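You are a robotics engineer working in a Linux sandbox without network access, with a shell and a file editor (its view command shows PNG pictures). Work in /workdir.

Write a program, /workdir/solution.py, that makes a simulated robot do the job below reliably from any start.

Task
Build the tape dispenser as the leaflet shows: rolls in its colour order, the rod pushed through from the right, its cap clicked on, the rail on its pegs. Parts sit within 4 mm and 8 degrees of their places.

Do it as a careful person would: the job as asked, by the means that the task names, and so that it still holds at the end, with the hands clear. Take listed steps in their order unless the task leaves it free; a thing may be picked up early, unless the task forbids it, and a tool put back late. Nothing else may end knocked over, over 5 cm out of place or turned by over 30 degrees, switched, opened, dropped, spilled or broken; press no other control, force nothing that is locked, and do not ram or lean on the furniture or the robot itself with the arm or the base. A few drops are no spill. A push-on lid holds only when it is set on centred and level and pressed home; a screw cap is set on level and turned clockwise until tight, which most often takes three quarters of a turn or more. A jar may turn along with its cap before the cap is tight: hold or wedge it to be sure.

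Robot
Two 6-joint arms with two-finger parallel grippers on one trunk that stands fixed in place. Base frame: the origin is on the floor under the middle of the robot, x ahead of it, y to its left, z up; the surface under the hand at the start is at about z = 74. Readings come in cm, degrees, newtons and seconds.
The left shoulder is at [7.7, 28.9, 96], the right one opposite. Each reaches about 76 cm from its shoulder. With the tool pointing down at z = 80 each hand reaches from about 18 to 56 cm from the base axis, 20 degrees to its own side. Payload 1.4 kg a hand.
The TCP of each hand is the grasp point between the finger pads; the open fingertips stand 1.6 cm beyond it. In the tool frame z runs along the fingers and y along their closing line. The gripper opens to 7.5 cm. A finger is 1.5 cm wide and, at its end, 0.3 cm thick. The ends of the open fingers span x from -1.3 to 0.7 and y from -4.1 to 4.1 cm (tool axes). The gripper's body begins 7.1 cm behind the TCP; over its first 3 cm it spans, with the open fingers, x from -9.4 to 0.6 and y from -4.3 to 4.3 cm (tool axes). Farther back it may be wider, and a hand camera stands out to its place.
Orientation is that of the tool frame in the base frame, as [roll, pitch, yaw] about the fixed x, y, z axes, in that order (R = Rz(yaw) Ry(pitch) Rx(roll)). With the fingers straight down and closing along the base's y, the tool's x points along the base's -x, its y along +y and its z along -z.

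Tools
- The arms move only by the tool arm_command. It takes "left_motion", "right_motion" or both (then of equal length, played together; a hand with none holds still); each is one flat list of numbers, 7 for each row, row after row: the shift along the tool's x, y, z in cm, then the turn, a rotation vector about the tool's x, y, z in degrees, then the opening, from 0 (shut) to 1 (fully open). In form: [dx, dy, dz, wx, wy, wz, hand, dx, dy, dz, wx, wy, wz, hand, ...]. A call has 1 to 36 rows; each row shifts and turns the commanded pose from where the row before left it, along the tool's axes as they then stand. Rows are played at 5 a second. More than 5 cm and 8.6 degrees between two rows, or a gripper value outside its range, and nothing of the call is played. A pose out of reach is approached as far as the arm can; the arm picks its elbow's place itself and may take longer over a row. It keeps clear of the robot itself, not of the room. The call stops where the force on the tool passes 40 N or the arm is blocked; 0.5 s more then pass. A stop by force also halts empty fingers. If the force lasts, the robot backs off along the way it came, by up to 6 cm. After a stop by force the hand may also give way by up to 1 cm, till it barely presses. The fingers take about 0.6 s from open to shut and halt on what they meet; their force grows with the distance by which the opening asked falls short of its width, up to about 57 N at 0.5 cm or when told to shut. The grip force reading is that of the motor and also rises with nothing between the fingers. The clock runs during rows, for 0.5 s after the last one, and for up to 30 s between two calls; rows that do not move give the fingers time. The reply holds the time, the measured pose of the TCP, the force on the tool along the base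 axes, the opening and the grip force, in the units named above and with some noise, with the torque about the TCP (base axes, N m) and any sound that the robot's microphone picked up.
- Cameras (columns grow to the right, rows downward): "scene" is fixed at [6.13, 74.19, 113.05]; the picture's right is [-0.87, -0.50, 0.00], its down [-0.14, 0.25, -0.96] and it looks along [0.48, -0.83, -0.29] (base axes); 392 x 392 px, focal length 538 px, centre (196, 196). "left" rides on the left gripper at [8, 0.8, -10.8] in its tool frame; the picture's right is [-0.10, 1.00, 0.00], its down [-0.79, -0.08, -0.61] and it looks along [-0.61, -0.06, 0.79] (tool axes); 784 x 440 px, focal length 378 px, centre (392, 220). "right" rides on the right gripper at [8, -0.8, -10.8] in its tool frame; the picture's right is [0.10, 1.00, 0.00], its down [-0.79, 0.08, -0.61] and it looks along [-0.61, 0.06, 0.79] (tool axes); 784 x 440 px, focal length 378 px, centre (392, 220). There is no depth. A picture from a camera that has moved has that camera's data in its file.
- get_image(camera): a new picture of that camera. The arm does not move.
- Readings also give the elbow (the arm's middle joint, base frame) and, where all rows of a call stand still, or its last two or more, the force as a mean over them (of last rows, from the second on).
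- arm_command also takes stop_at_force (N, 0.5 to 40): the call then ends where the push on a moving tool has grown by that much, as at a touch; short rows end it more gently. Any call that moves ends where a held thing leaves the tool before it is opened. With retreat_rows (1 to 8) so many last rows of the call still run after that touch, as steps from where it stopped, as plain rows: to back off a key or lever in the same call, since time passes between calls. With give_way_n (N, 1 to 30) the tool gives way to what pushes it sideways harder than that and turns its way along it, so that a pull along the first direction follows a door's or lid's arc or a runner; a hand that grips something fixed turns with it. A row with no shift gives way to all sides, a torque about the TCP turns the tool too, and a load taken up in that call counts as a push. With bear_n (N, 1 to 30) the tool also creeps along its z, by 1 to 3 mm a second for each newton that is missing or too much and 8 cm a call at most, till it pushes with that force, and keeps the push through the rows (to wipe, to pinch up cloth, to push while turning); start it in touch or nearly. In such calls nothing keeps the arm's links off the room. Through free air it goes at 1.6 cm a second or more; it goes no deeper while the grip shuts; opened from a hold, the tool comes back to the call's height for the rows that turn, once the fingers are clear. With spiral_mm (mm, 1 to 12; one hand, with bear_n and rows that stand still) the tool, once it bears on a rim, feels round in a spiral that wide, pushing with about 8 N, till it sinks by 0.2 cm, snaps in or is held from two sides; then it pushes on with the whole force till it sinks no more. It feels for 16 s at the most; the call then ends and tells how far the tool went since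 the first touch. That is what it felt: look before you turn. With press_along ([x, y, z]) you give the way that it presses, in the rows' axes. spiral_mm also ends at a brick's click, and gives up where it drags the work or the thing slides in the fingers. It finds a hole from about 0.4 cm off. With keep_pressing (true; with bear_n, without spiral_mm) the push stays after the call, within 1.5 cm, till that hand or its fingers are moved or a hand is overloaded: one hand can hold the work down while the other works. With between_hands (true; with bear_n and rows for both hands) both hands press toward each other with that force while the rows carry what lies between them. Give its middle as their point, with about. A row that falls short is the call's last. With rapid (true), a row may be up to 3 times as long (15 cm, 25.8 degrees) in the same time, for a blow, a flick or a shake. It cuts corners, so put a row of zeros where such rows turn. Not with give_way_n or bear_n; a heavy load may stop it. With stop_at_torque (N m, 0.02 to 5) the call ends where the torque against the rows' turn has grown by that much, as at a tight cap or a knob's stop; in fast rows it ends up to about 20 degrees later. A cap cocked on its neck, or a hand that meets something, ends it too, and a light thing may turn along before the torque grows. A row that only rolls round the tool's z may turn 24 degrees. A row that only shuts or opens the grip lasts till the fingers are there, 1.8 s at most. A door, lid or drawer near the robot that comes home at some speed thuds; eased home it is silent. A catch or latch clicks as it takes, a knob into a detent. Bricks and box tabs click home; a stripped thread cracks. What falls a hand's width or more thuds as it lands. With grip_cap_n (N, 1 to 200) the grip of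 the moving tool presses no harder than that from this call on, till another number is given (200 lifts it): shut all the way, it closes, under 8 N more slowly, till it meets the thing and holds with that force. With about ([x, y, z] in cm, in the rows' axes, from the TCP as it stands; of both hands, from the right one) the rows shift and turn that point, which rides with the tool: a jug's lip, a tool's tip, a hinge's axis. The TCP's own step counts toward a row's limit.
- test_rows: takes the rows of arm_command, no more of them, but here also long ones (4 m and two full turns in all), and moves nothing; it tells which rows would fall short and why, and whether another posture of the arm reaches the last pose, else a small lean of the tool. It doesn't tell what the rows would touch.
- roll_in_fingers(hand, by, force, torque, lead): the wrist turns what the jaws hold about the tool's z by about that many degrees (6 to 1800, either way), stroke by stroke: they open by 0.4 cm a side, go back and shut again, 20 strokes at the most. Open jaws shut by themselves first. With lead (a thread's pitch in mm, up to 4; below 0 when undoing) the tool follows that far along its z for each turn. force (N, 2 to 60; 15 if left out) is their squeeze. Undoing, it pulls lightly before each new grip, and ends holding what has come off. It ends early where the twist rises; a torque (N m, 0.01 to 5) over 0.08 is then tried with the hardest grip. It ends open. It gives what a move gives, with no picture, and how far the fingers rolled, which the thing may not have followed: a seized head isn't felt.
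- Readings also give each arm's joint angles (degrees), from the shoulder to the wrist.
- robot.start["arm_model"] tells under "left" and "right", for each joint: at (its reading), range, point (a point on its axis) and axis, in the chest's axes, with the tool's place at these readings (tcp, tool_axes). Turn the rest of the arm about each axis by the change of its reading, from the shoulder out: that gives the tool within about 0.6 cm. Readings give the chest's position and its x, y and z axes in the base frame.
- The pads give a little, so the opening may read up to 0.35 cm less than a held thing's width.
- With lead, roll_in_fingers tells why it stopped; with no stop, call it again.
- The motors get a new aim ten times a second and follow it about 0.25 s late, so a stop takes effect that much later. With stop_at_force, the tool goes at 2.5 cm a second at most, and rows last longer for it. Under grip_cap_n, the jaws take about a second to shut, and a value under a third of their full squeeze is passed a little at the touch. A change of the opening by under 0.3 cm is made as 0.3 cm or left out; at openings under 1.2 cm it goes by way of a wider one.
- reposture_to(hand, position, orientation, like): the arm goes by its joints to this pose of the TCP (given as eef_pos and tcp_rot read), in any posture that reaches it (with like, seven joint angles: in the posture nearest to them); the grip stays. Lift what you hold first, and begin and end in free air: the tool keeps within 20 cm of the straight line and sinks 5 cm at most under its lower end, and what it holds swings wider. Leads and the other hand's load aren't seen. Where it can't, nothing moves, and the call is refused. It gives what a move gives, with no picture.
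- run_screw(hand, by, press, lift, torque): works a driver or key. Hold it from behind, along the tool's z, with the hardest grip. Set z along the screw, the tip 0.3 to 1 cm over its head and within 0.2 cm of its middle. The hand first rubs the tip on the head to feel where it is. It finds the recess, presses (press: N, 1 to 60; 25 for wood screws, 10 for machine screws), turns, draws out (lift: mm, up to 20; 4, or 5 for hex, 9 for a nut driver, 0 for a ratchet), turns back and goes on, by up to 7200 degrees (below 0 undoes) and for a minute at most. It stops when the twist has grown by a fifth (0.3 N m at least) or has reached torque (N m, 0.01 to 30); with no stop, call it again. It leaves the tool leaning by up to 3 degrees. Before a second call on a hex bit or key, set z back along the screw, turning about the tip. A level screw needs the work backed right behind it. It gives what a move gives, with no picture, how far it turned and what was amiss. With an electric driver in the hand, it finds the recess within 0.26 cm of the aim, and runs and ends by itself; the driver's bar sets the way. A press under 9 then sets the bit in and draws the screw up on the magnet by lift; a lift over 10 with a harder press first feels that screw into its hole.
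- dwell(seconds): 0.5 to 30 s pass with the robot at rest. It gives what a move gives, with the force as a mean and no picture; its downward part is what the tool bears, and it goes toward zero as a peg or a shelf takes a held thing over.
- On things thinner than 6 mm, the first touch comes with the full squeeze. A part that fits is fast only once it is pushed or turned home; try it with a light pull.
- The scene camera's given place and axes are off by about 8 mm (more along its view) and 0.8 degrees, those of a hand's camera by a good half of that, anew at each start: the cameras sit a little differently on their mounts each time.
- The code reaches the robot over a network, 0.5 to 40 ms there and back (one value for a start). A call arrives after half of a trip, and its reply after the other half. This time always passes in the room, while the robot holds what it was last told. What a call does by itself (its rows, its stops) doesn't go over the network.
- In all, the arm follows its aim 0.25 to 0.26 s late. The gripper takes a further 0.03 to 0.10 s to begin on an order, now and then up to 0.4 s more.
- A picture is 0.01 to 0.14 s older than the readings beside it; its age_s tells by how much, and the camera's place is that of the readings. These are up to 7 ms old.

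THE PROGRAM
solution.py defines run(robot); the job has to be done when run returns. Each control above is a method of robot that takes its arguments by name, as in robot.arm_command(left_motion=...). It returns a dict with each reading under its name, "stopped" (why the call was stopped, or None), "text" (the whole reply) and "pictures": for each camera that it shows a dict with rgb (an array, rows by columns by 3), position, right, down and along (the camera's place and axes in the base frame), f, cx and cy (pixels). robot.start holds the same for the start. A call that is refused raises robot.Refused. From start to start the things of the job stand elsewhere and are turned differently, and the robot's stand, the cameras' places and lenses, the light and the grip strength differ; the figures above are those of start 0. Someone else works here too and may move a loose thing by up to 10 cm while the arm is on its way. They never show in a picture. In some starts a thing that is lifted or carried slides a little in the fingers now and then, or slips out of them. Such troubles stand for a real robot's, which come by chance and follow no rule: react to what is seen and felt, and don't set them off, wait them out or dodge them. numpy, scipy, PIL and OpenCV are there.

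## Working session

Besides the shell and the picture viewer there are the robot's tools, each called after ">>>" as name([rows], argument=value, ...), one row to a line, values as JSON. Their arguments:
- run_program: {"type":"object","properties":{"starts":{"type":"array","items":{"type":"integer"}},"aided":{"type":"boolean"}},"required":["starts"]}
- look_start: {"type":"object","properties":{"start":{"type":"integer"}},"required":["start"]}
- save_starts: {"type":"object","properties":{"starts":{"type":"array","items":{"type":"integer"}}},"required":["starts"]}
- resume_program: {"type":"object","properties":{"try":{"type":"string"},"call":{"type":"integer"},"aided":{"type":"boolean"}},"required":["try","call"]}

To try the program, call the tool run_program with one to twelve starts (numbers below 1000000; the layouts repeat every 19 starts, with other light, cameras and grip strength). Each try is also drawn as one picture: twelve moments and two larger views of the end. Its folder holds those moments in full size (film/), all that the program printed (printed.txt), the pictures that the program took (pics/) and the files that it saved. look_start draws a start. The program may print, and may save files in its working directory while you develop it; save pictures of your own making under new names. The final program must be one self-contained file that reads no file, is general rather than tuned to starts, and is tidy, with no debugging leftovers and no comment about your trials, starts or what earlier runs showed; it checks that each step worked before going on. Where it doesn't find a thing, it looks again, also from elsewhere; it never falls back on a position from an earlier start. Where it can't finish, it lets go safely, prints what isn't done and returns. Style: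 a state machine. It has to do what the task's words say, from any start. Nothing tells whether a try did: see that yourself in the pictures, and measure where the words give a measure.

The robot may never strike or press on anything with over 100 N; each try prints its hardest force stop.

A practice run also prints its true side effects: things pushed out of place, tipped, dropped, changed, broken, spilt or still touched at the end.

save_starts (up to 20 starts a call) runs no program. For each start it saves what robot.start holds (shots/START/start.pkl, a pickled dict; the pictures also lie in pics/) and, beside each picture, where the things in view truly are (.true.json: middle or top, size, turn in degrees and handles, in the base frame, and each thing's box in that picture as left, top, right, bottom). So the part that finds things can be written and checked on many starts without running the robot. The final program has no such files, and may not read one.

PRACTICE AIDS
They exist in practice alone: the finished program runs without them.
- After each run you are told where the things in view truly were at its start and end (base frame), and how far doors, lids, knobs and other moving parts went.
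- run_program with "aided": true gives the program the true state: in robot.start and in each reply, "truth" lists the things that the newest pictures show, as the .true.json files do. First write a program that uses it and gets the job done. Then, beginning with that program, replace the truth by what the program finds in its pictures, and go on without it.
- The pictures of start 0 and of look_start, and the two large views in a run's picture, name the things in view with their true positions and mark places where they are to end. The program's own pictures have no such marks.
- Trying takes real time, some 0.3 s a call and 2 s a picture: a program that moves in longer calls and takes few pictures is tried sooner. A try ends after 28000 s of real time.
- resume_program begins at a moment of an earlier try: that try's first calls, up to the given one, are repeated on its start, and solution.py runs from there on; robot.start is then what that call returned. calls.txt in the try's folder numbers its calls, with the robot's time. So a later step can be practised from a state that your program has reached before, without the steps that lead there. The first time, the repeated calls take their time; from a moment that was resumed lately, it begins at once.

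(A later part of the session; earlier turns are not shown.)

```bash
cd /workdir && cat src/f_arm.py
```

```text
# ---------------------------------------------------------------- one arm

FRICTION = np.array([0.23, 0.65, 0.56, 0.35, 0.43, 0.45])   # degrees by which each joint trails its aim
STIFFNESS = np.array([80.0, 80, 80, 11, 10, 10])            # N m per radian
FLEX = 0.022                                                 # cm for each newton that the motors do not see
PLAY = 0.15
BOARD_GUESS = (36.0, 0.0, 74.8)


def tool_axes(yaw=0.0, pitch=0.0, roll=0.0):
    """Fingers down with the camera on the near side, then leaned forward, sideways and turned."""
    return spin(Z, yaw) @ spin(X, roll) @ spin(Y, 180 - pitch)


def eased(count):
    return (1 - np.cos(np.pi * np.arange(1, count + 1) / count)) / 2


class Lag:
    """By how many degrees each joint trails its aim: a bias from loads, and friction against its motion."""

    SCATTER = np.array([0.05] * 3 + [0.0027] * 3)   # of the tool, from one stop to the next

    def __init__(self):
        self.bias, self.friction = np.zeros(6), FRICTION.copy()
        self.cov = np.diag(np.repeat([0.5, 0.12], 6)) ** 2

    def at(self, lead):
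        return self.bias + self.friction * lead

    def lead(self, lag):
        return np.clip((lag - self.bias) / self.friction, -1, 1)

    def doubt(self, bias, friction=0.0):
        self.cov = self.cov + np.diag(np.repeat([bias, friction], 6)) ** 2

    def learn(self, lead, lag, jacobian):
        """Takes in the lag of the joints that were sliding when a move ended."""
        spread = np.linalg.pinv(jacobian) * self.SCATTER
        scatter, sliding = spread @ spread.T, np.abs(lead) == 1
        self.cov[:6, :6] += 0.2 * scatter
        H = np.c_[np.eye(6), np.diag(lead)][sliding]
        gain = self.cov @ H.T @ np.linalg.inv(H @ self.cov @ H.T + (scatter + 0.002 * np.eye(6))[sliding][:, sliding])
        step = gain @ (lag - self.at(lead))[sliding]
        self.bias, self.friction = self.bias + step[:6], np.clip(self.friction + step[6:], 0.3 * FRICTION, 2.5 * FRICTION)
        self.cov = self.cov - gain @ H @ self.cov


def send(paths, **options):
    """Plays joint aims and openings on one arm or both; tells why the motion was cut short, if it was."""
    arms = list(paths)
    for first in range(0, len(paths[arms[0]]), 36):
        pieces = {arm: path[first:first + 36] for arm, path in paths.items()}
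        reply = arms[0].robot.arm_command(**{arm.hand + "_motion": arm.rows(pieces[arm]) for arm in arms}, **options)
        for arm in arms:
            arm.aim, arm.opening = pieces[arm][-1]
            arm.read(reply)
        for arm in arms: TRACE.append(dict(hand=arm.hand, aims=np.array([p[0] for p in paths[arm][first:first + 36]]), q=arm.q, bias=np.c_[arm.lag.bias, arm.lag.friction], f=reply[arm.hand + "_wrist_force"], t=reply[arm.hand + "_ft_torque"], load=arm.load and arm.load.name, time=reply["time"], text=reply["text"], J=arm.kin.jacobian(arm.q)))  #dev
        if reply["stopped"] or "short" in reply["text"]:
            note("STOP", reply["stopped"], reply["text"][:200])  #dev
            for arm in arms:
                arm.resync()
            return reply["stopped"] or "fell short"
    return None


class Arm:
    """A hand with its camera. Poses are the true ones, in the board's frame."""

    def __init__(self, robot, hand):
        self.robot, self.hand, self.side = robot, hand, 1 if hand == "left" else -1
        self.kin = Kinematics(robot.start, hand)
        self.cal = Calibration(self.kin, BOARD_GUESS)
        self.q, self.slack, self.mount, self.lag = None, np.zeros(6), None, Lag()
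        self.load, self.hold, self.grasp, self.origin = None, None, None, None
        self.read(robot.start)
        self.aim, self.opening = self.q, min(self.width, OPEN)

    def read(self, reply):
        roll, pitch, yaw = reply[self.hand + "_tcp_rot"]
        self.reading = shift(*reply[self.hand + "_eef_pos"]) @ spin(Z, yaw) @ spin(Y, pitch) @ spin(X, roll)
        rounded, q = np.array(reply[self.hand + "_joint angles"])[JOINTS], self.kin.inverse(self.reading)
        q = rounded if q is None or np.abs(q - rounded).max() > 3 else q
        if self.q is not None:
            self.slack = np.clip(self.slack + (q - self.q) / PLAY, -1, 1)
        self.q, self.reply = q, reply
        self.width, self.squeeze = reply[self.hand + "_gripper_width"], reply[self.hand + "_grip_force"]

    def resync(self):
        self.aim = self.q + self.lag.at(0)
        self.lag.doubt(0.5)

    @property
    def pose(self):
        return self.cal.pose(self.q, self.slack)

    def joints(self, pose):
        """Motor angles for a pose, or None if it is not well within reach."""
        q = self.cal.joints(pose)
        if q is None or q[2] < 18 or (q < self.kin.limits[:, 0] + 3).any() or (q > self.kin.limits[:, 1] - 3).any():
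            return None
        return q

    def strain(self, q):
        """How awkward a posture is: 0 when easy, about 1 near a limit."""
        room = np.minimum(q - self.kin.limits[:, 0], self.kin.limits[:, 1] - q)
        return (np.maximum(1 - room / 20, 0) ** 2).sum() + max((55 - q[2]) / 37, 0) ** 2

    def solids(self, q=None, width=None):
        """The hand and the forearm."""
        q = self.q if q is None else q
        tool, points, axes = self.kin.chain(q)
        along = unit(points[3] - points[2])
        forearm = inverse(tool) @ frame(np.array([along, axes[2], cross(along, axes[2])]).T, points[3])
        pose = self.cal.pose(q, self.slack)
        return hand_solids(pose, self.width if width is None else width) + [(FOREARM, pose @ forearm)]

    def rows(self, path):
        numbers, before = [], self.aim
        for aim, opening in path:
            step = inverse(self.kin.forward(before)) @ self.kin.forward(aim)
            numbers += [*step[:3, 3], *np.degrees(rotvec(step[:3, :3])), min(max(opening / OPEN, 0), 1)]
            before = aim
        return [float(n) for n in numbers]

    def play(self, aims, opening=None, **options):
        opening = self.opening if opening is None else opening
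        return send({self: [(aim, opening) for aim in aims]}, **options)

    def led(self, path):
        """Aims that run ahead of a joint path by as much as each joint trails, and the joints' last directions."""
        lead, aims = self.lag.lead(self.aim - self.q), []
        for before, q in zip([self.q, *path], path):
            lead = np.clip(lead + (q - before) / 0.08, -1, 1)
            aims.append(q + self.lag.at(lead))
        return aims, lead

    def follow(self, path, opening=None, free=True, **options):
        """Moves along a joint path and comes to rest. A move in free air teaches the lag."""
        start, (aims, lead) = self.q, self.led(path)
        stopped = self.play(aims + aims[-1:], opening, **options)
        way = np.abs(self.q - start).max()
        self.lag.doubt(min(0.01 + 0.015 * way, 0.4), min(0.005 + 0.003 * way, 0.06))
        if free and not stopped:
            driven = ((path[-1] - np.array([start, *path])) * lead).max(0) > 0.7
            self.lag.learn(lead * driven, self.aim - self.q, self.kin.jacobian(self.q))
            if not self.load and np.abs(self.lag.bias).max() > 2.5:   # more than any sag: a stop has put the aim off
                self.aim, self.lag.bias = self.aim - self.lag.bias, np.zeros(6)
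        return stopped

    def swing(self, *goals, opening=None, speed=16.0):
        """Moves every joint evenly to its goal, from one posture to the next."""
        path = []
        for start, goal in zip((self.q, *goals), goals):
            poses = [self.kin.forward(start + s * (goal - start)) for s in np.linspace(0, 1, 7)]
            far, angle = 6 * np.max([apart(a, b) for a, b in zip(poses, poses[1:])], axis=0)
            path += [start + s * (goal - start) for s in eased(int(np.pi / 2 * max(far * 5 / speed, angle / 7)) + 2)]
        return self.follow(path, opening)

    def through(self, poses):
        """The joint path through poses, of which the first is about the present one."""
        path = [self.cal.joints(pose, self.slack) for pose in poses]
        if any(q is None for q in path):
            raise Trouble("a move is out of reach")
        return [q + (self.q - path[0]) * s for q, s in zip(path, np.linspace(1, 0, len(path)))][1:]

    def line(self, goal, speed=4.0, opening=None, **options):
        return self.follow(self.through([self.pose, *between(self.pose, goal, speed)]), opening, **options)

    def reach(self, goal, tolerance):
        """Goes straight to a pose in free air, again if a load makes the hand fall short of it."""
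        for _ in range(4):
            if apart(self.pose, goal)[0] > tolerance:
                self.line(goal)

    def arrive(self, goal, way=-1.5 * Z):
        """Comes to a pose along a way, with a run-up for every joint: only that makes the stop repeatable."""
        start, end = (self.cal.joints(pose) for pose in (shift(*-way) @ goal, goal))
        if start is None or end is None:
            raise Trouble("a move is out of reach")
        side = np.where(end - start > -0.2, 1, -1)
        run, end = side * np.maximum(np.abs(end - start), 1.0), self.cal.joints(goal, side)
        back = end - run - self.q
        path = [self.q + s * back for s in eased(int(np.abs(back).max() / 2) + 2)]
        return self.follow(path + [end - s * run for s in np.linspace(1, 0, 5)])

    def grip(self, opening, force=200):
        self.play([self.aim], opening, grip_cap_n=force)

    def picture(self):
        view = View(self.robot.get_image(camera=self.hand)["pictures"][self.hand])
        if self.mount is None:
            self.find_mount(view)
        return view

    def find_mount(self, view):
        """Where the camera truly sits on the hand, from the outline of the open fingers."""
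        view.pose = inverse(self.reading) @ view.given
        fit = Fit(finger_outline(self.width), np.eye(4), [0.45] * 3 + [0.4] * 3, [view])
        if fit.support > 0.8:
            self.mount = inverse(fit.pose) @ view.pose

    def look(self, free=True):
        """A picture with the camera's true pose. In free air it also teaches the calibration."""
        view, back = self.picture(), inverse(self.mount)
        view.stand(self.pose, self.mount, self.width)
        fix = grid_fix(view, view.pose)
        if fix is not None:
            fix = self.whole_cells(view, fix)
        if fix is not None:
            view.stand(fix @ back, self.mount, self.width)
            view.fixed = True
            if free:
                self.cal.learn(self.q, self.slack, view.tool)
            self.cal.pin(self.q, self.slack, view.tool)
        return view

    def whole_cells(self, view, fix):
        """Settles which grid cells are in view, by the calibration and by the board's rims."""
        cells = [None, None]
        for _ in range(2 if self.cal.anchor is not None else 0):
            steps = [range(-2, 3) if cell is None else [cell] for cell in cells]
            options = [shift(GRID * i, GRID * j) @ fix for i, j in itertools.product(*steps)]
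            misfit = self.cal.misfit(self.q, self.slack, [T @ inverse(self.mount) for T in options])
            best, second = np.sort([*misfit, np.inf])[:2]
            if best < 60 and second > 2 * best + 10:
                return options[misfit.argmin()]
            cells = edge_cells(view, fix)
        cells = edge_cells(view, fix)
        return None if None in cells else shift(GRID * cells[0], GRID * cells[1]) @ fix


class Push:
    """A hand that bears along a line through a point of its tool, with the give of its joints made up for."""

    def __init__(self, arm, origin, point, way):
        self.arm, self.origin, self.point, self.way = arm, origin, np.asarray(point, float), way
        self.force, self.trim = 0.0, np.zeros(6)

    @property
    def depth(self):
        """How far the hand has come beyond its origin."""
        return self.way @ (apply(self.arm.pose, self.point) - apply(self.origin, self.point)) - FLEX * self.force

    def posture(self, depth):
        q = self.arm.cal.joints(shift(*(depth + FLEX * self.force) * self.way) @ self.origin, self.arm.slack)
        if q is None:
            raise Trouble("a push is out of reach")
        return q

    def give(self, q):
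        """The degrees by which each joint gives under one newton."""
        way = self.way @ self.arm.cal.robot[:3, :3]
        lever = self.arm.kin.forward(q)[:3, :3] @ self.point
        return np.degrees(np.degrees(np.r_[way, cross(lever, way)] @ self.arm.kin.jacobian(q)) / 100 / STIFFNESS)

    def path(self, depth):
        """Rows toward a depth, which also take out what the hand is off its line."""
        arm, q = self.arm, self.posture(depth)
        self.trim = 0.8 * self.trim + 0.6 * (self.posture(self.depth) - arm.q)
        goal = q + arm.lag.at(0) + self.force * self.give(q) + self.trim
        return [(arm.aim + s * (goal - arm.aim), arm.opening) for s in (1 / 3, 2 / 3, 1)]


class Weight(Push):
    """A push that holds a thing down; how deep the hand is tells nothing about the work."""

    depth = 0.0


class Press:
    """One hand drives along its line while the other, if there is one, stands its ground against it."""

    def __init__(self, driver, anvil=None, balance=0.0):
        self.driver, self.anvil, self.balance = driver, anvil, balance
        self.snapped, self.force, self.short = False, 0.0, 0.0

    @property
    def backed(self):
        return self.anvil.depth if self.anvil else 0.0

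    def step(self, depth):
        paths = {self.driver.arm: self.driver.path(depth)}
        if self.anvil:
            self.anvil.force = self.driver.force + self.balance
            paths[self.anvil.arm] = self.anvil.path(0)
        stopped, leeway = send(paths), 4 + self.driver.force / 4
        self.balance = np.clip(self.balance - 1.6 * self.backed, -leeway, leeway)
        self.snapped |= any(sound in self.driver.arm.reply["text"] for sound in ("snap", "click"))
        note("  vice %.1f %.1f  %.2f %.2f" % (self.driver.force, self.balance, self.driver.depth, self.backed), *[(difference(shift(*p.depth * p.way) @ p.origin, p.arm.pose) * [1, 1, 1, 57, 57, 57])[[0, 2, 3, 5]] for p in (self.driver, self.anvil) if p], self.driver.arm.reply[self.driver.arm.hand + "_wrist_force"], "SNAP" * self.snapped)  #dev
        if stopped:
            self.driver.force = self.balance = 0.0
        return stopped

    def close(self, depth, rate, most, known=0.0):
        """Presses on to a depth, a snap or the most force, then eases off; notes that force and how far it stayed short.

        The force grows by up to that rate in each step in which the hand falls behind, and faster
        while it is under one that is known to be needed.
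        """
        driver = self.driver
        for step in range(100):
            before = driver.depth
            if self.step(min(before + 0.8, depth + 0.3 - self.backed)):
                break
            if driver.depth + self.backed > depth or self.snapped or driver.force > most:
                break
            gain = max(rate, (known - driver.force) / 2)
            driver.force = max(driver.force + gain * max(1 - (driver.depth - before) / 0.6, -1.5), 0)
        reached, balance = driver.depth, self.balance
        self.force, self.short = driver.force, depth - reached - self.backed
        note("pressed %d steps %.1f N short %.2f" % (step, self.force, self.short), self.snapped)  #dev
        tru(driver.arm, "end")  #dev
        for share in np.linspace(1, 0, int(self.force / 5) + 2)[1:]:
            driver.force, self.balance = share * self.force, share * balance
            if self.step(reached):
                break
        for push in filter(None, (driver, self.anvil)):
            push.arm.lag.doubt(0.5)
```

```bash
cd /workdir && cat src/e_parts.py src/d_fit.py; cat lg.sh fl.sh fin.py build.py xdev.py
```

```text
# ---------------------------------------------------------------- the hand and the parts

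OPEN = 7.5
FINGER_BACK = [(0.57, 0.3, 1.45), (0.57, 0.36, 0.92), (0.57, 0.6, -0.18), (0.57, 0.73, -0.88), (0.57, 0.95, -1.58),
               (0.57, 1.4, -2.58), (0.57, 1.8, -3.58), (0.57, 2.2, -4.58), (0.57, 2.42, -5.08)]
FINGER_BLADE = [(-0.68, 0.03, 1.5), (-1.08, 0.05, 1.12), (-1.53, 0.06, 0.59), (-2.18, 0.08, -0.03),
                (-2.73, 0.11, -0.73), (-3.38, 0.15, -1.38), (-4.08, 0.2, -2.23)]
FINGER = [[(x, y, z) for z, far, thick in levels for x, y in ((0.6, 0), (0.6, thick), (far, 0), (far, 0.3))]
          for levels in ([(1.6, -0.55, 0.3), (-1.2, -3.3, 0.8)], [(-1.2, -3.3, 0.8), (-5.2, -7.0, 2.5), (-7.1, -9.4, 2.6)])]
FINGER_SOLIDS = {side: [Solid(np.array(points) * [1, side, 1]) for points in FINGER] for side in (1, -1)}
PALM = Solid(box((-9.4, 0.65), (-5.6, 5.6), (-10.5, -6.5)))
WRIST = Solid(apply(shift(x=-4.4) @ spin(X, 90), drum(3.8, -22, -10, 8)))
FOREARM = Solid(box((-26, 4), (-4, 4), (-5, 5)))
CAMERA = Solid(np.vstack([box((7.0, 10.2), (-2, 2), (-13.4, -10)), box((-2,), (-1, 1), (-13.4, -11.5))]))


def finger_solids(tool, width):
    return [(solid, tool @ shift(y=side * width / 2)) for side in (1, -1) for solid in FINGER_SOLIDS[side]]


def hand_solids(tool, width):
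    return finger_solids(tool, width) + [(PALM, tool), (WRIST, tool), (CAMERA, tool)]


def finger_outline(width):
    borders = []
    for side in (1, -1):
        back, blade = (np.array(path) * [1, side, 1] + side * width / 2 * Y for path in (FINGER_BACK, FINGER_BLADE))
        borders += [(back[::-side], X), (blade[::side], -side * Y)]
    return Shape("dark", [PALM.points - 9 * Z], borders=borders, spacing=0.15)


def rectangle(x, y, z):
    return closed(np.array([(-x, -y, z), (x, -y, z), (x, y, z), (-x, y, z)], float))


def bores(radius, half, sides=(1, -1)):
    return [(closed(ring(radius, side * half)[::side]), side * Y) for side in sides]


# Every part's frame has y along the rod and z up, as the part sits in the finished dispenser.
DECK, PITCH, AXIS_X, AXIS_Z, PEG_X, PEG_Y = 2.6, 3.42, 1.2, 5.12, -3.6, 7.5
TOP, ROLL_Z = AXIS_Z + 3.7, 5.02
SLOTS = PITCH * (2.5 - np.arange(6))
CRADLES = PITCH * (2 - np.arange(5))
ROD_SEAT, CAP_SEAT, RAIL_SEAT = shift(AXIS_X, -0.3, AXIS_Z), shift(AXIS_X, 9.95, AXIS_Z), shift(PEG_X, 0, DECK + 1.3)

# How far a part can be from where it is expected, along (cm) and about (degrees) its own axes.
LEAN, HINGE = (0.12, 0.04, 0.1, 4, 0.5, 0.5), (0, 0, -3.1)   # a divider in its slot, and the point it leans about
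THREADED = (0.1, 0.4, 0.15, 0.4, 0, 0.4)                     # the rod in the holes
CAPPED = (0.1, 0.5, 0.15, 4, 0, 2)                           # the cap on the rod
CARRIED = (0.3, 0.3, 0.3, 1.5, 0, 1.5)                       # the rod in the other hand
SEATED = (0.1, 0.2, 0.1, 1.5, 1, 0.5)                        # any part that is in its place


def base_shape():
    wings = [[(AXIS_X + side * x, y + d, DECK + z) for x, z in ((0.9, 0), (2.25, 1.25), (2.47, 1.0), (1.5, 0))
              for d in (-1.25, 1.25)] for y in CRADLES for side in (1, -1)]
    pegs = [box((PEG_X - 0.3, PEG_X + 0.3), (y - 0.3, y + 0.3), (DECK, 4.1)) for y in (PEG_Y, -PEG_Y)]
    borders = [(rectangle(4.8, 10.0, DECK - 0.02), Z), ([(-1.75, -8.7, DECK), (-1.75, 8.7, DECK)], Z)]
    borders += [([(AXIS_X - 0.8 * side, y + 0.35 * side, DECK), (AXIS_X + 0.8 * side, y + 0.35 * side, DECK)], Z)
                for y in SLOTS for side in (1, -1)]
    return Shape("white", [box((-4.8, 4.8), (-10, 10), (0, DECK))] + wings + pegs, borders=borders)


def divider_shape():
    corner = 1.4 * np.array([(np.cos(a), np.sin(a)) for a in np.radians(np.arange(0, 91, 18))]) + (1.4, 2.3)
    body = [(side * x, y, z) for x, z in [*corner, (2.8, -3.7)] for side in (1, -1) for y in (-0.25, 0.25)]
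    return Shape("wood", [body], outlined=[0], borders=bores(0.6, 0.25), spacing=0.15)


def roll_shape(colour):
    return Shape(colour, [drum(2.2, -1.25, 1.25, 32)], outlined=[0], borders=bores(1.67, 1.25), spacing=0.2)


BASE, DIVIDER = base_shape(), divider_shape()
CAP = Shape("red", [np.vstack([drum(1.2, -1.1, 0.95), ring(1.05, 1.1)])], outlined=[0], borders=bores(0.5, 1.1, [-1, -1]), spacing=0.1)
RAIL = Shape("wood", [box((-0.7, 0.7), (-9, 9), (-1.3, 1.3)), box((-0.15, 0.15), (-8.8, 8.8), (1.3, 1.7))], outlined=[0])
ROD = Shape(("red", "steel"), [np.vstack([ring(1.05, -10.7), drum(1.2, -10.55, -8.52)]),
                               np.vstack([drum(0.5, -8.52, 10.1), ring(0.25, 10.7)])],
            outlined=[0, 1], spacing=0.2)
ROLL_COLOURS = ("pink", "yellow", "green", "blue", "purple")

# The ways in which each part can rest: its pose over the mat, the turns to try, and the error of such a guess.
HALF_TURN, FULL_TURN = np.arange(0, 180, 5), np.arange(0, 360, 5)
BASE_RESTS = [(shift(), HALF_TURN, (0.7, 0.7, 0, 0, 0, 4))]
DIVIDER_RESTS = [(shift(z=3.7), (0,), (0.8, 0.4, 0.03, 0.5, 0, 2)),
                 (shift(z=3.7), HALF_TURN[::3], (0.5, 0.4, 0.05, 5, 0, 6)),
                 (shift(z=0.25) @ spin(X, 90), FULL_TURN[::3], (0.4, 0.01, 0.4, 0.2, 8, 0.2)),
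                 (shift(z=1.0) @ spin(X, 90), FULL_TURN[::3], (0.4, 0.4, 0.4, 6, 8, 6)),
                 (shift(z=4.0) @ spin(X, 90), FULL_TURN[::3], (0.4, 0.4, 0.4, 8, 8, 8)),
                 (shift(z=5.7), HALF_TURN[::3], (0.5, 0.5, 0.5, 12, 3, 6))]
ROLL_RESTS = [(shift(z=2.4), (0,), (0.8, 0.4, 0.08, 0, 0, 3)),
              (shift(z=2.25), HALF_TURN[::3], (0.5, 0.4, 0.1, 0, 0, 9)),
              (shift(z=1.25) @ spin(X, 90), (0,), (0.4, 0.05, 0.4, 1, 0, 1)),
              (shift(z=2.2) @ spin(X, 90), (0,), (0.4, 0.5, 0.4, 15, 0, 15)),
              (shift(z=10.1) @ spin(X, 90), (0,), (0.4, 0.3, 0.4, 8, 0, 8))]
CAP_RESTS = [(shift(z=1.3), FULL_TURN[:18:3], (0.4, 0.4, 0.1, 0, 0, 12)),
             (shift(z=1.1) @ spin(X, 90), (0,), (0.4, 0.03, 0.4, 0, 0, 0))]
ROD_RESTS = [(shift(z=1.4), FULL_TURN, (0.5, 0.7, 0.02, 0.1, 0, 3)),
             (shift(z=0.87) @ spin(X, -2.1), FULL_TURN, (0.5, 0.7, 0.1, 1, 0, 3))]
RAIL_RESTS = [(shift(z=1.3), HALF_TURN, (0.5, 0.7, 0, 0, 0, 3)),
              (shift(z=0.7) @ spin(Y, 90), FULL_TURN, (0, 0.7, 0.5, 3, 0, 0))]


class Part:
    """A part and what is known of it: its pose on the board and, once built in, its seat on the base.

    Twins are the turns that leave it the same; guises those that leave its outline the same.
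    `laid` tells in which of its rests it is put on the bare mat.
    """

    def __init__(self, name, shape, rests, twins=(), guises=(), rack=None, laid=0):
        self.name, self.shape, self.rests, self.laid = name, shape, rests, rests[laid]
        self.rack = rack and box((-rack[0], rack[0]), (-rack[1], rack[1]), (0, rack[2]))
        self.twins, self.guises = [shift(), *twins], [shift(), *guises]
        self.pose, self.spread, self.seat, self.place, self.round = None, None, None, None, False

    def alike(self):
        """The poses that it may as well be said to have."""
        if self.round and abs(self.pose[2, 1]) > 0.7:
            return [self.pose @ spin(Y, angle) for angle in range(0, 360, 30)]
        return [(levelled(self.pose) if self.round else self.pose) @ twin for twin in self.twins]


# ---------------------------------------------------------------- fitting outlines

def along_path(points, spacing):
    """Evenly spaced points of a polyline, with its direction at each."""
    points = np.asarray(points, float)
    steps = np.diff(points, axis=0)
    lengths = np.maximum(np.linalg.norm(steps, axis=1), 1e-9)
    ends = np.cumsum(lengths)
    count = max(int(ends[-1] / spacing), 1)
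    at = (np.arange(count) + 0.5) * ends[-1] / count
    i = np.searchsorted(ends, at)
    directions = steps[i] / lengths[i, None]
    return points[i + 1] - directions * (ends[i] - at)[:, None], directions


def closed(points):
    return np.vstack([points, points[:1]])


class Shape:
    """A rigid part: convex bodies, and borders of its faces that show as edges.

    A border is a polyline and its face's normal; the face lies to the left of it. The colour
    is one for all, or one for each outlined body.
    """

    def __init__(self, colour, bodies, outlined=(), borders=(), spacing=0.3):
        self.colours, self.spacing = (colour,) if isinstance(colour, str) else colour, spacing
        self.solids = [Solid(points) for points in bodies]
        self.outlined = [self.solids[i] for i in outlined]
        self.points = np.vstack([solid.points for solid in self.solids])
        self.borders = np.zeros((0, 4, 3))
        for path, normal in borders:
            points, directions = along_path(path, spacing)
            normals = np.tile(np.asarray(normal, float), (len(points), 1))
            self.borders = np.vstack([self.borders, np.stack([points, directions, np.cross(normals, directions), normals], 1)])

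    def at(self, pose):
        return [(solid, pose) for solid in self.solids]

    def edges(self, view, pose, others):
        """Visible edge points in the part's frame, their outward picture normals, and their body (-1 on borders)."""
        eye = apply(inverse(pose), view.pose[:3, 3])
        sight = eye - self.borders[:, 0]
        facing = (sight * self.borders[:, 3]).sum(1) > 0.15 * np.linalg.norm(sight, axis=1)
        rows = [self.borders[facing, :3]]
        for solid in self.outlined:
            hull = cv2.convexHull(view.project(apply(pose, solid.points)).astype(np.float32), returnPoints=False).ravel()
            points, directions = along_path(closed(solid.points[hull]), self.spacing)
            rows.append(np.stack([points, directions, solid.centre - points], 1))
        points, directions, inward = np.vstack(rows).transpose(1, 0, 2)
        body = np.repeat(np.arange(len(rows)) - 1, [len(row) for row in rows])
        uv, ahead, within = (view.project(apply(pose, points + 0.01 * d)) for d in (0, directions, inward))
        normals = (ahead - uv)[:, ::-1] * [1, -1]
        normals /= np.maximum(np.linalg.norm(normals, axis=1, keepdims=True), 1e-9)
        normals *= -np.sign(((within - uv) * normals).sum(1, keepdims=True))
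        keep = view.inside(uv, 6) & (apply(inverse(view.pose) @ pose, points)[:, 2] > 2)
        if "steel" in self.colours:   # its underside mirrors the mat
            keep &= (body != self.colours.index("steel")) | (points * (1, 0, 1) @ pose[2, :3] > -0.2)
        if keep.any():
            world = apply(pose, points[keep])
            keep[keep] = ~view.hidden(world, others) & ~view.hidden(world, self.at(pose), -0.03, fingers=False)
        return points[keep], normals[keep], body[keep]


def edge_candidates(view, colours, uv, normals, body, reach):
    """Offsets along the normals at which the picture has an edge of that material, and their scores."""
    t = np.arange(-reach - 4, reach + 5)
    line = uv[:, None] + t[:, None] * normals[:, None]
    beside = 1.2 * normals[:, None, ::-1] * [1, -1]
    rgb = sum(sample(view.rgb, line + k * beside) for k in (-1, 0, 1)) / 3
    material = np.choose(body.clip(0, len(colours) - 1)[:, None], [sample(view.map(c), line) for c in colours])
    material = np.maximum(material, 0.25 * sample(view.map("glare"), line))

    def moved(values, *offsets):
        return sum(values[:, 4 + k:len(t) - 4 + k] for k in offsets) / len(offsets)

    slope = np.zeros(rgb.shape[:2])
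    slope[:, 1:-1] = np.linalg.norm(rgb[:, 2:] - rgb[:, :-2], axis=2)
    before, here, after = (moved(slope, k) for k in (-1, 0, 1))
    step = np.linalg.norm(moved(rgb, 2, 3) - moved(rgb, -2, -3), axis=2)
    contrast = np.minimum(2 * here, step) / (moved(rgb, 0).mean(2) + 40)
    score = contrast ** 2 / (contrast ** 2 + 0.2 ** 2) * (0.15 + 0.85 * moved(material, -3, -4))
    score *= 1 - 0.5 * (body >= 0)[:, None] * moved(material, 3, 4)
    score *= (here >= before) & (here > after) & view.inside(line[:, 4:-4], 5)
    return t[4:-4] + 0.5 * (after - before) / np.maximum(2 * here - before - after, 1e-6).clip(np.abs(after - before)), score


class Fit:
    """The pose at which a shape's edges match the pictures best, near an expected pose.

    The spread holds the expected error along (cm) and about (degrees) the shape's own axes through the pivot.
    """

    def __init__(self, shape, expected, spread, views, others=(), pivot=(0, 0, 0)):
        self.shape, self.views, self.others, self.pivot = shape, views, others, np.array(pivot, float)
        self.scale = np.r_[spread[:3], np.radians(spread[3:])]
        self.pose, self.state = expected, np.zeros(6)
        self.support, self.count, self.error = 0.0, 0, np.asarray(spread, float)
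        if self.measure(None):
            self.guess()
            self.refine((3, 2))
        if self.measure(6):
            self.refine((2, 1.3, 1))
        if self.measure(4):
            self.refine((1, 0.8, 0.8))
            self.judge()

    def measure(self, reach):
        found = []
        for view in self.views:
            points, normals, body = self.shape.edges(view, self.pose, self.others)
            if len(points):
                T = inverse(view.pose) @ self.pose
                local = apply(T, points)
                pull = np.c_[normals, -(normals * local[:, :2]).sum(1) / local[:, 2]] * view.f / local[:, 2:] @ T[:3, :3]
                J = np.c_[pull, np.cross(points - self.pivot, pull)] * self.scale
                found.append((view, view.project(apply(self.pose, points)), normals, body, J))
        if sum(len(f[1]) for f in found) < 8:
            return False
        self.J, self.step = np.vstack([f[4] for f in found]), np.zeros(6)
        self.reach = reach or int(np.clip(2.5 * np.percentile(np.linalg.norm(self.J, axis=1), 80), 6, 45))
        candidates = [edge_candidates(f[0], self.shape.colours, *f[1:4], self.reach) for f in found]
        self.offsets, self.scores = (np.vstack(c) for c in zip(*candidates))
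        return True

    def guess(self):
        """Random search over the whole spread, narrowing round the best matches."""
        random, few = np.random.default_rng(0), slice(None, None, 1 + len(self.J) // 250)
        J, scores, rows = self.J[few], self.scores[few], np.arange(len(self.J[few]))
        best, width = np.zeros((1, 6)), 1.2
        for blur in (self.reach / 7, self.reach / 12, self.reach / 20, 0):
            blur = max(blur, 1.2)
            shifts = np.arange(-int(2.5 * blur), int(2.5 * blur) + 1)
            padded = np.pad(scores, ((0, 0), (len(shifts), len(shifts))))
            profile = np.max([np.roll(padded, k, 1) * np.exp(-0.5 * (k / blur) ** 2) for k in shifts], axis=0)
            tried = np.vstack([best, best[random.integers(len(best), size=1500)] + width * random.normal(size=(1500, 6))])
            tried *= self.scale > 0
            columns = np.rint(tried @ J.T + self.reach + len(shifts)).astype(int).clip(0, profile.shape[1] - 1)
            merit = profile[rows, columns].mean(1) - 0.006 * (tried ** 2).sum(1)
            best, width = tried[np.argsort(-merit)[:12]], width / 2.5
        self.step = best[0]

    def matches(self, width):
        misses = self.offsets - (self.J @ self.step)[:, None]
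        value = self.scores * np.exp(-0.5 * (misses / width) ** 2)
        rows, best = np.arange(len(value)), value.argmax(1)
        return self.offsets[rows, best], value[rows, best]

    def refine(self, widths):
        for width in widths:
            targets, weights = self.matches(width)
            weighted = self.J.T * weights * 0.5
            self.information = weighted @ self.J + np.eye(6)
            self.step = np.linalg.solve(self.information, weighted @ targets - self.state)
        move = self.step * self.scale
        self.pose = self.pose @ frame(turn(move[3:]), move[:3] + self.pivot) @ shift(*-self.pivot)
        self.state = self.state + self.step

    def judge(self):
        self.count, self.support = len(self.J), float((self.matches(1.2)[1] > 0.2).mean())
        error = np.sqrt(np.diag(np.linalg.inv(self.information))) * self.scale
        self.error = np.r_[error[:3], np.degrees(error[3:])]


#!/bin/bash
# compact log: trims joined on one line
grep -v '^found' /workdir/runs/$1*/log.txt | awk '/^  trim/{printf "t(%s) ",$2;next}{print}' | sed -E 's/  */ /g;s/\[ /[/g;s/(^|[^0-9])0\.([0-9])/\1.\2/g' | cut -c1-${2:-210}
#!/bin/bash
# log with the press steps run together: force/balance@depth/backed
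./lg.sh $1 400 | sed -E 's/cap\([^)]*\) rail\([^)]*\)//' | awk '/^ vice/{printf "%s/%s@%s/%s ",$2,$3,$4,$5;v=1;next} {if(v)print "";v=0;print}' | cut -c1-${2:-260}
import glob,re,sys
for d in sorted(sum([glob.glob('runs/%s*'%r) for r in sys.argv[1:]],[])):
    L=[l for l in open(d+'/log.txt').read().split('\n') if l.startswith('final')]
    last={}
    k=max([i for i,l in enumerate(L) if 'pink' in l],default=None)
    if k is None: continue
    out=[]
    for l in L[k:]:
        n=[float(x) for x in re.findall(r'-?\d+\.?\d*',l)]
        out.append('%s %.2f'%(l.split()[1][:3],n[1])+('/%.1f'%n[3] if 'div' in l else ''))
    print(d[5:],' '.join(out).replace('0.','.').replace('div ',''))
"""build.py [extra.py ...] [RUN:CALL]   development build;   build.py final   the tidy one"""
import glob,sys,pickle,base64,re
parts=sorted(glob.glob('/workdir/src/[a-y]_*.py'))
def source(): return ''.join(open(p).read() for p in parts)
if __name__=='__main__':
    s=source()
    open('/workdir/core.py','w').write(s)
    if 'final' in sys.argv:
        s=''.join(l for l in s.splitlines(True) if not l.rstrip().endswith('#dev'))
        open('/workdir/solution.py','w').write(re.sub(r'\n{4,}','\n\n\n',s).rstrip()+'\n');sys.exit()
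    extra=''.join('\n\n'+open(f).read() for f in sys.argv[1:] if f.endswith('.py'))
    for a in sys.argv[1:]:
        if ':' in a:
            run,n=a.split(':');C=pickle.load(open(glob.glob('/workdir/runs/%s*'%run)[0]+'/ck.pkl','rb'))
            c=[c for c in C if c['n']==int(n)][-1];print(c['state'],c['time'])
            extra+='\nCKPT=%r\n'%base64.b64encode(pickle.dumps(c))
    open('/workdir/solution.py','w').write(s.rstrip()+'\n'+extra)
import pickle,traceback,glob,copy
class Proxy:
    def __init__(s,robot): s.r=robot;s.n=0;s.start=robot.start;s.Refused=robot.Refused;s.time=robot.start['time']
    def __getattr__(s,k):
        f=getattr(s.r,k)
        def g(**kw):
            s.n+=1;out=f(**kw);s.time=out.get('time',s.time);return out
        return g
CK=[]
def tru(J,tag):
    a=getattr(J,'right',J);R=a.robot
    if 'truth' not in a.reply: return
    t=R.get_image(camera='left')['truth']+R.get_image(camera='right')['truth']
    get=lambda n:sorted({tuple(x['centre']):x for x in t if x['name']==n}.values(),key=lambda x:x['centre'][1])
    if not get('dispenser base'): return
    b=get('dispenser base')[0];B=inverse(flat(*b['centre'][:2],wrap(b['yaw']+90,180),74.88))
    rel=lambda x,ref:'(%.1f %.1f %.1f/%s)'%(*(apply(B,x['centre'])-ref),x.get('tilt'))
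    out=[rel(d,(AXIS_X,SLOTS[np.abs(SLOTS-apply(B,d['centre'])[1]).argmin()],AXIS_Z)) for d in get('divider')]
    for n,S in(('dispenser rod',ROD_SEAT),('end cap',CAP_SEAT),('front rail',RAIL_SEAT)):
        out+=[n.split()[-1]+rel(x,S[:3,3]) for x in get(n) if np.abs(apply(B,x['centre'])-S[:3,3])[[0,2]].max()<4]
    out+=['rolls']+['%.1f'%min(apply(B,d['centre'])[1]-CRADLES,key=abs) for d in get('washi tape')]
    note('TRUE',tag,b['centre'][:2],b['yaw'],*out)
def checkpoint(J,state):
    P=J.left.robot
    arms=[dict(cal={k:getattr(a.cal,k) for k in('value','cov','anchor','rest')},lag=dict(a.lag.__dict__),f={k:getattr(a,k) for k in('q','slack','mount','aim','opening','hold','width','origin')},load=a.load and J.parts.index(a.load),grasp=a.grasp and a.grasp._replace(arm=None)._asdict()) for a in J.arms]
    job={k:v for k,v in J.__dict__.items() if isinstance(v,(int,float,bool,str,tuple,type(None),collections.Counter)) and k!='arms' and not isinstance(v,Grasp)}
    CK.append(copy.deepcopy(dict(n=P.n,time=P.time,state=state,arms=arms,job=job,parts=[(p.pose,p.spread,p.seat,p.place) for p in J.parts],racks=[(s.points,T) for s,T in J.racks],start={k:v for k,v in J.start.items() if k not in('pictures','truth')})))
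    note('==',state,'call',P.n,'t',P.time)
def restore(P):
    now=P.start
    import base64
    c=pickle.loads(base64.b64decode(CKPT))
    assert abs(c['time']-now['time'])<3,(c['time'],now['time'])
    P.start=c['start'];P.n=c['n'];J=Job(P);J.__dict__.update(c['job']);J.lookouts=[]
    for a,d in zip(J.arms,c['arms']):
        a.cal.__dict__.update(d['cal']);a.lag.__dict__.update(d['lag']);a.__dict__.update(d['f']);a.read(now)
        a.load=None if d['load'] is None else J.parts[d['load']];a.grasp=d['grasp'] and Grasp(**d['grasp'])._replace(arm=a)
        for g in(J.head_grasp,J.cap_grasp):
            if a.grasp and np.allclose(a.grasp.tool,g.tool): a.grasp=g
    for p,d in zip(J.parts,c['parts']): p.pose,p.spread,p.seat,p.place=(*d,None)[:4]
    for p in J.dividers:
        if p.seat is not None: p.place=shift(AXIS_X,SLOTS[np.abs(SLOTS-p.seat[1,3]).argmin()],AXIS_Z)
    J.racks=[(Solid(p),T) for p,T in c['racks']]
    return J,c['state']
def run(robot):
    P=Proxy(robot)
    try:
        J,state=restore(P) if robot.start['time']>0.5 else (Job(P),'get_bearings')
        if 'experiment' in globals(): experiment(J,state)
        else: J.run(state if hasattr(J,state) else J.next_state())
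        checkpoint(J,'end')
    except Exception: print(traceback.format_exc()[-500:])
    open('log.txt','w').write('\n'.join(LOG))
    for n,o in(('keep',KEEP),('trace',TRACE),('ck',CK)): pickle.dump(o,open(n+'.pkl','wb'))
```

```bash
cd /workdir && ./lg.sh 057_start44 170 | grep -v '^look' | tail -75
```

```text
track [-.05 -.09 0. ] 1.00 15 -2.8/.76 5.2/.80 .6/.90 1.8/.73 5.5/.95 -3.9/.77
poise [.15 -.06 .04]
guided [-.04 .18 .2 .6 -.44 .23] None
guided [-.05 .15 .14 .16 .08 -.06] None
track [-.03 -.06 -.27] .80 25 -3.0/.94 5.4/.92 -1.2/1.00 5.3/.96 5.7/.68 5.5/.95
seated yellow roll [-.09 .14 .08 .06 -.01 .02] 1.00 78
== set_roll call 315 t 697.90
chose pink roll right .68 .54
relocate pink roll [-.05 -0. .05 -.01 -0. -.05] 1.00 89
at grasp [-.13 .17 -.12 .2 .12 -.3 ]
gripped 2.50 16.00 [-.2 .08 -.28 .31 .5 -.42]
lifted 2.50 [.11 .02 .13 .14 -.15 -.24] [1.1, 1.1, -4.1]
hold [.07 -.07 .18 -.39 -.02 .15] .94 63 [.06 .03 .06 .64 0. 1. ]
track [-.01 .16 .11] .00 0 -2.6/.98 5.2/1.00 -.9/.91 5.6/1.00 5.4/.66 5.4/.96
poise [.31 -.4 .68]
t(1.16) t(.62) look 81 right True [-.05 .02 .1 ] 720.10
hold [-0. -.01 0. -.05 .04 -.09] 1.00 63 [.05 .03 .06 .63 0. .98]
track [-.03 -.09 .03] 1.00 10 -2.7/.94 1.4/.57 -1.0/.93 5.1/.00 5.7/.70 5.3/.91
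poise [.09 .18 .03]
t(.22) look 82 right True [-.06 -.01 -.07] 722.70
hold [-0. 0. 0. .06 -.02 .05] 1.00 63 [.05 .03 .05 .63 0. .99]
track [-.03 -.1 .02] 1.00 10 -2.7/.92 5.4/.87 -.9/.90 5.4/1.00 5.7/.63 5.4/.95
poise [-.05 -.09 -.17]
guided [-.06 .16 .06 .55 -.05 -.1 ] None
guided [-.04 .04 .2 .2 -.15 .14] None
track [.06 .01 .29] .79 39 -.1/1.00 -3.6/.77 -3.2/.97 -4.0/.87 -.4/.71 -2.0/.95
seated pink roll [-.45 .15 -.04 -.54 .06 .92] .98 44
TROUBLE set_roll the pink roll does not sit in its place
== recover call 334 t 733.80
== survey call 334 t 733.80
relocate base [-.32 .03 0. 0. 0. 1.08] .98 925
relocate pink roll [-.17 .01 -.01 -0. -0. .64] .02 211
relocate rod [.01 0. .01 -.02 -0. -.12] .95 643
relocate cap [0. -0. -0. 0. 0. -.15] .99 463
relocate rail [-0. -0. 0. 0. 0. .02] .97 532
relocate base [0. 0. 0. 0. 0. .08] .94 1591
relocate rod [-0. 0. -0. -0. -0. -.02] .96 1212
relocate cap [0. 0. 0. 0. 0. .12] .99 706
relocate rail [0. 0. 0. 0. 0. -.01] .97 995
TROUBLE survey the pink roll is not to be seen
== recover call 375 t 826.20
== survey call 375 t 826.20
relocate base [-0. -.01 0. 0. 0. -.08] .96 852
relocate rod [-0. -0. 0. .01 0. .04] .96 651
relocate cap [-0. 0. 0. 0. 0. .03] .98 441
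relocate rail [-0. -.01 0. 0. 0. .02] .98 513
relocate base [0. .01 0. 0. 0. .04] .95 1581
relocate rod [0. .01 -0. .02 -0. -.02] .96 1228
relocate cap [0. 0. -0. 0. 0. -.09] .98 684
relocate rail [0. 0. 0. 0. 0. -.01] .97 975
TROUBLE survey the pink roll is not to be seen
== recover call 415 t 913.80
== survey call 415 t 913.80
relocate base [-0. -0. 0. 0. 0. -.03] .94 850
relocate rod [-0. -.01 0. .01 0. .07] .96 650
relocate cap [0. -0. 0. 0. 0. -.23] .95 461
relocate rail [-0. -0. 0. 0. 0. -0.] .97 521
relocate base [0. .01 0. 0. 0. .03] .93 1577
relocate rod [-0. 0. 0. .01 -0. -.03] .96 1223
relocate cap [0. 0. -0. 0. 0. .04] .97 704
relocate rail [0. .01 0. 0. 0. 0. ] .97 980
TROUBLE survey the pink roll is not to be seen
== recover call 455 t 1001.00
== survey call 455 t 1001.00
relocate base [-0. -0. 0. 0. 0. -.03] .95 853
relocate rod [0. -0. 0. -.01 0. -.03] .96 645
relocate cap [-0. -0. 0. 0. 0. .21] .99 469
relocate rail [0. 0. 0. 0. 0. .01] .98 521
relocate base [-0. 0. 0. 0. 0. .05] .94 1586
relocate rod [-0. 0. -0. 0. -0. -.02] .96 1220
relocate cap [0. 0. -0. 0. 0. -.03] .99 704
relocate rail [0. 0. 0. 0. 0. -.01] .97 981
TROUBLE survey the pink roll is not to be seen
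== recover call 495 t 1088.80
== end call 495 t 1088.80
```

```bash
cd /workdir && ./lg.sh 057_start56 170 | grep -n -B22 -A3 'TROUBLE' | cut -c1-190; ./lg.sh 057_start56 170 | tail -52
```

```text
95-track [.01 0. -.05] .96 91 .0/.00 .0/.00
96-poise [.07 -.01 .67 0. .01 .67 .07 -.01 .78 0. .01 .78]
97-t(.38) look 30 left True [.13 .12 -.02] 234.10
98-hold [-0. -.02 -.01 .19 .2 -.21] .96 148 [.02 .06 .02 .44 .3 .56]
99-track [0. .01 -.01] .99 96 .0/.00 .0/.00
100-poise [.1 .12 -.07 .13 .1 -.07 .1 .12 -.11 .13 .1 -.11]
101-t(.67) look 31 left True [.03 .06 -.08] 236.60
102-hold [-0. -.04 -.03 .18 .23 -.26] .97 148 [.02 .06 .02 .45 .28 .54]
103-track [0. .01 -0. ] .96 99 .0/.00 .0/.00
104-poise [-.11 -.02 -.1 -.09 -.05 -.1 -.11 -.08 -.13 -.09 -.11 -.13]
105-t(1.94) t(.84) look 32 left True [.1 .09 -.03] 241.50
106-hold [.01 .05 .03 -.4 -.13 .23] .93 149 [.02 .06 .02 .45 .3 .56]
107-track [-0. -.01 0. ] .96 97 .0/.00 .0/.00
108-poise [.03 .08 .04 .02 .09 .04 .03 .13 .05 .02 .14 .05]
109-t(.41) look 33 left True [.02 .03 -.05] 244.00
110-hold [-.01 -.05 -.02 .42 .05 -.17] .97 148 [.02 .06 .02 .45 .29 .55]
111-track [0. .01 -.03] .95 100 .0/.00 .0/.00
112-poise [-.12 -.08 -.16 -.11 -.12 -.16 -.12 -.09 -.17 -.11 -.13 -.17]
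113-t(1.39) t(1.13) t(1.04) t(1.13) look 34 left True [.09 .11 -.05] 253.50
114-hold [0. .02 .01 -.18 .02 .11] .96 149 [.02 .06 .02 .44 .29 .54]
115-track [-0. -.01 .04] .96 96 .0/.00 .0/.00
116-poise [-.03 .16 -.03 -.03 .18 -.03 -.03 .16 -.02 -.03 .18 -.02]
117:t(.39) TROUBLE set_divider the divider cannot be held steady over its place
118-== recover call 119 t 256.00
119-== survey call 120 t 258.40
120-look 35 left True [-.21 -.1 -.14] 269.40
chose rail left .17 .17
look 141 left True [-.11 .18 -.17] 1010.50
relocate rail [0. .06 0. 0. 0. .09] 1.00 100
at grasp [.01 -.11 .01 -.18 .04 .09]
gripped 1.29 32.80 [-.02 -.08 -.04 -.08 .13 .02]
lifted 1.29 [.12 -.09 .11 -.23 -.29 .06] [-.9, -.4, -4.0]
look 142 left True [-.19 .05 -.27] 1023.80
look 143 right True [.04 -.08 .1 ] 1026.80
hold [.01 -.15 -.3 -1.89 .28 .17] .97 155 [.01 .06 .04 .36 .47 .09]
track [.01 .13 .32] .38 154 -.1/.71 -.2/.73 .7/.74 -1.0/.56 1.4/.82 -3.6/.90
poise [-1.59 -.14 .43 -1.7 -.15 .04]
t(4.12) t(2.18) t(1.82) t(2.76) look 144 left True [.04 .2 -.18] 1037.00
look 145 right True [-.06 -.07 .03] 1026.80
hold [0. -.04 -.02 -.05 -.79 .1 ] .82 168 [.02 .06 .05 .42 .66 .09]
track [.09 .04 -.11] .72 136 -.1/.76 -.1/.87 .9/.81 2.1/.26 1.6/.87 -3.1/.87
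poise [-.02 .1 0. -.07 .1 -.03]
t(2.06) t(.81) look 146 left True [.05 .19 -.18] 1042.10
look 147 right True [-.07 -.06 0. ] 1026.80
hold [-.01 0. -.02 -.05 .46 -.01] .77 170 [.02 .06 .06 .46 .42 .1 ]
track [-0. .03 .07] .78 137 .1/.74 .2/.76 1.1/.81 -.1/.27 -.2/.88 -2.8/.83
poise [-.08 -.08 -.06 -.03 -.08 -.11]
guided [-.04 .02 .07 .07 .28 -.11] None
 vice .0 .0 -.12 .00 [-.02 -0. .03 .32] [-.1, .1, 2.6] 
 vice 1.5 .0 -.13 .00 [-.04 -.03 .03 .32] [1.2, -1.4, 5.5] 
 vice 3.4 .0 -.13 .00 [-.04 -.08 -.06 .32] [.1, -.4, 6.7] 
 vice 5.3 .0 -.16 .00 [-.07 -.12 -.14 .23] [.0, -.8, 9.5] 
pressed 3 steps 5.3 N short .66 False
 vice 2.7 .0 -.18 .00 [-.03 -.06 -.03 .1 ] [-1.4, 2.6, 1.8] 
 vice .0 .0 -.18 .00 [-.06 -0. .08 .01] [-1.4, 2.3, -.6] 
look 148 left True [.01 .1 -.23] 1055.20
look 149 right True [-.11 -.06 -.04] 1026.80
track [-.52 .01 -.26] .51 196 .1/.77 .3/.69 1.0/.83 -1.1/.92 1.6/.88 -.2/.99
seated rail [-.08 -.01 .01 -.23 -.12 -.14] 1.00 137
== inspect call 622 t 1055.20
look 150 left True [-.16 -.13 -.03] 1064.00
track [-.04 -.04 .24] .23 62 .1/.95 .3/.84 .9/.94 .2/.99 .1/.92 -1.9/.87
look 151 right True [-.15 -.02 -.06] 1074.90
final pink roll [-.12 -.25 -.06 .36 -.03 .04] .96 47
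final yellow roll [-.09 .07 -.03 -.13 .01 .01] .97 33
final green roll [-.06 .2 -.01 -.31 .02 .08] .95 38
final blue roll [-.1 -.01 -.01 .21 -.02 -.01] .85 89
final purple roll [-.01 .18 -.05 -.07 .01 0. ] .74 53
final rod [-.03 -.05 -.01 .3 -.02 -.09] 1.00 31
final cap [-.05 -.06 -.03 .04 -0. .05] 1.00 46
final divider [-.02 .01 -.02 .46 -.08 .07] .93 113
final divider [-.01 -.02 0. .3 -0. -.09] .89 87
final divider [-.01 -.09 -.02 .59 -.03 .14] .96 99
final divider [-.02 -.01 -.04 .15 -.41 .26] 1.00 98
final divider [-.07 -.04 -.03 -.25 -.13 .11] .92 98
final divider [-.02 .12 -.03 -1.6 .24 -.1 ] .85 98
final rail [-.07 -.04 -.03 .19 -.14 0. ] 1.00 74
== end call 629 t 1080.20
```

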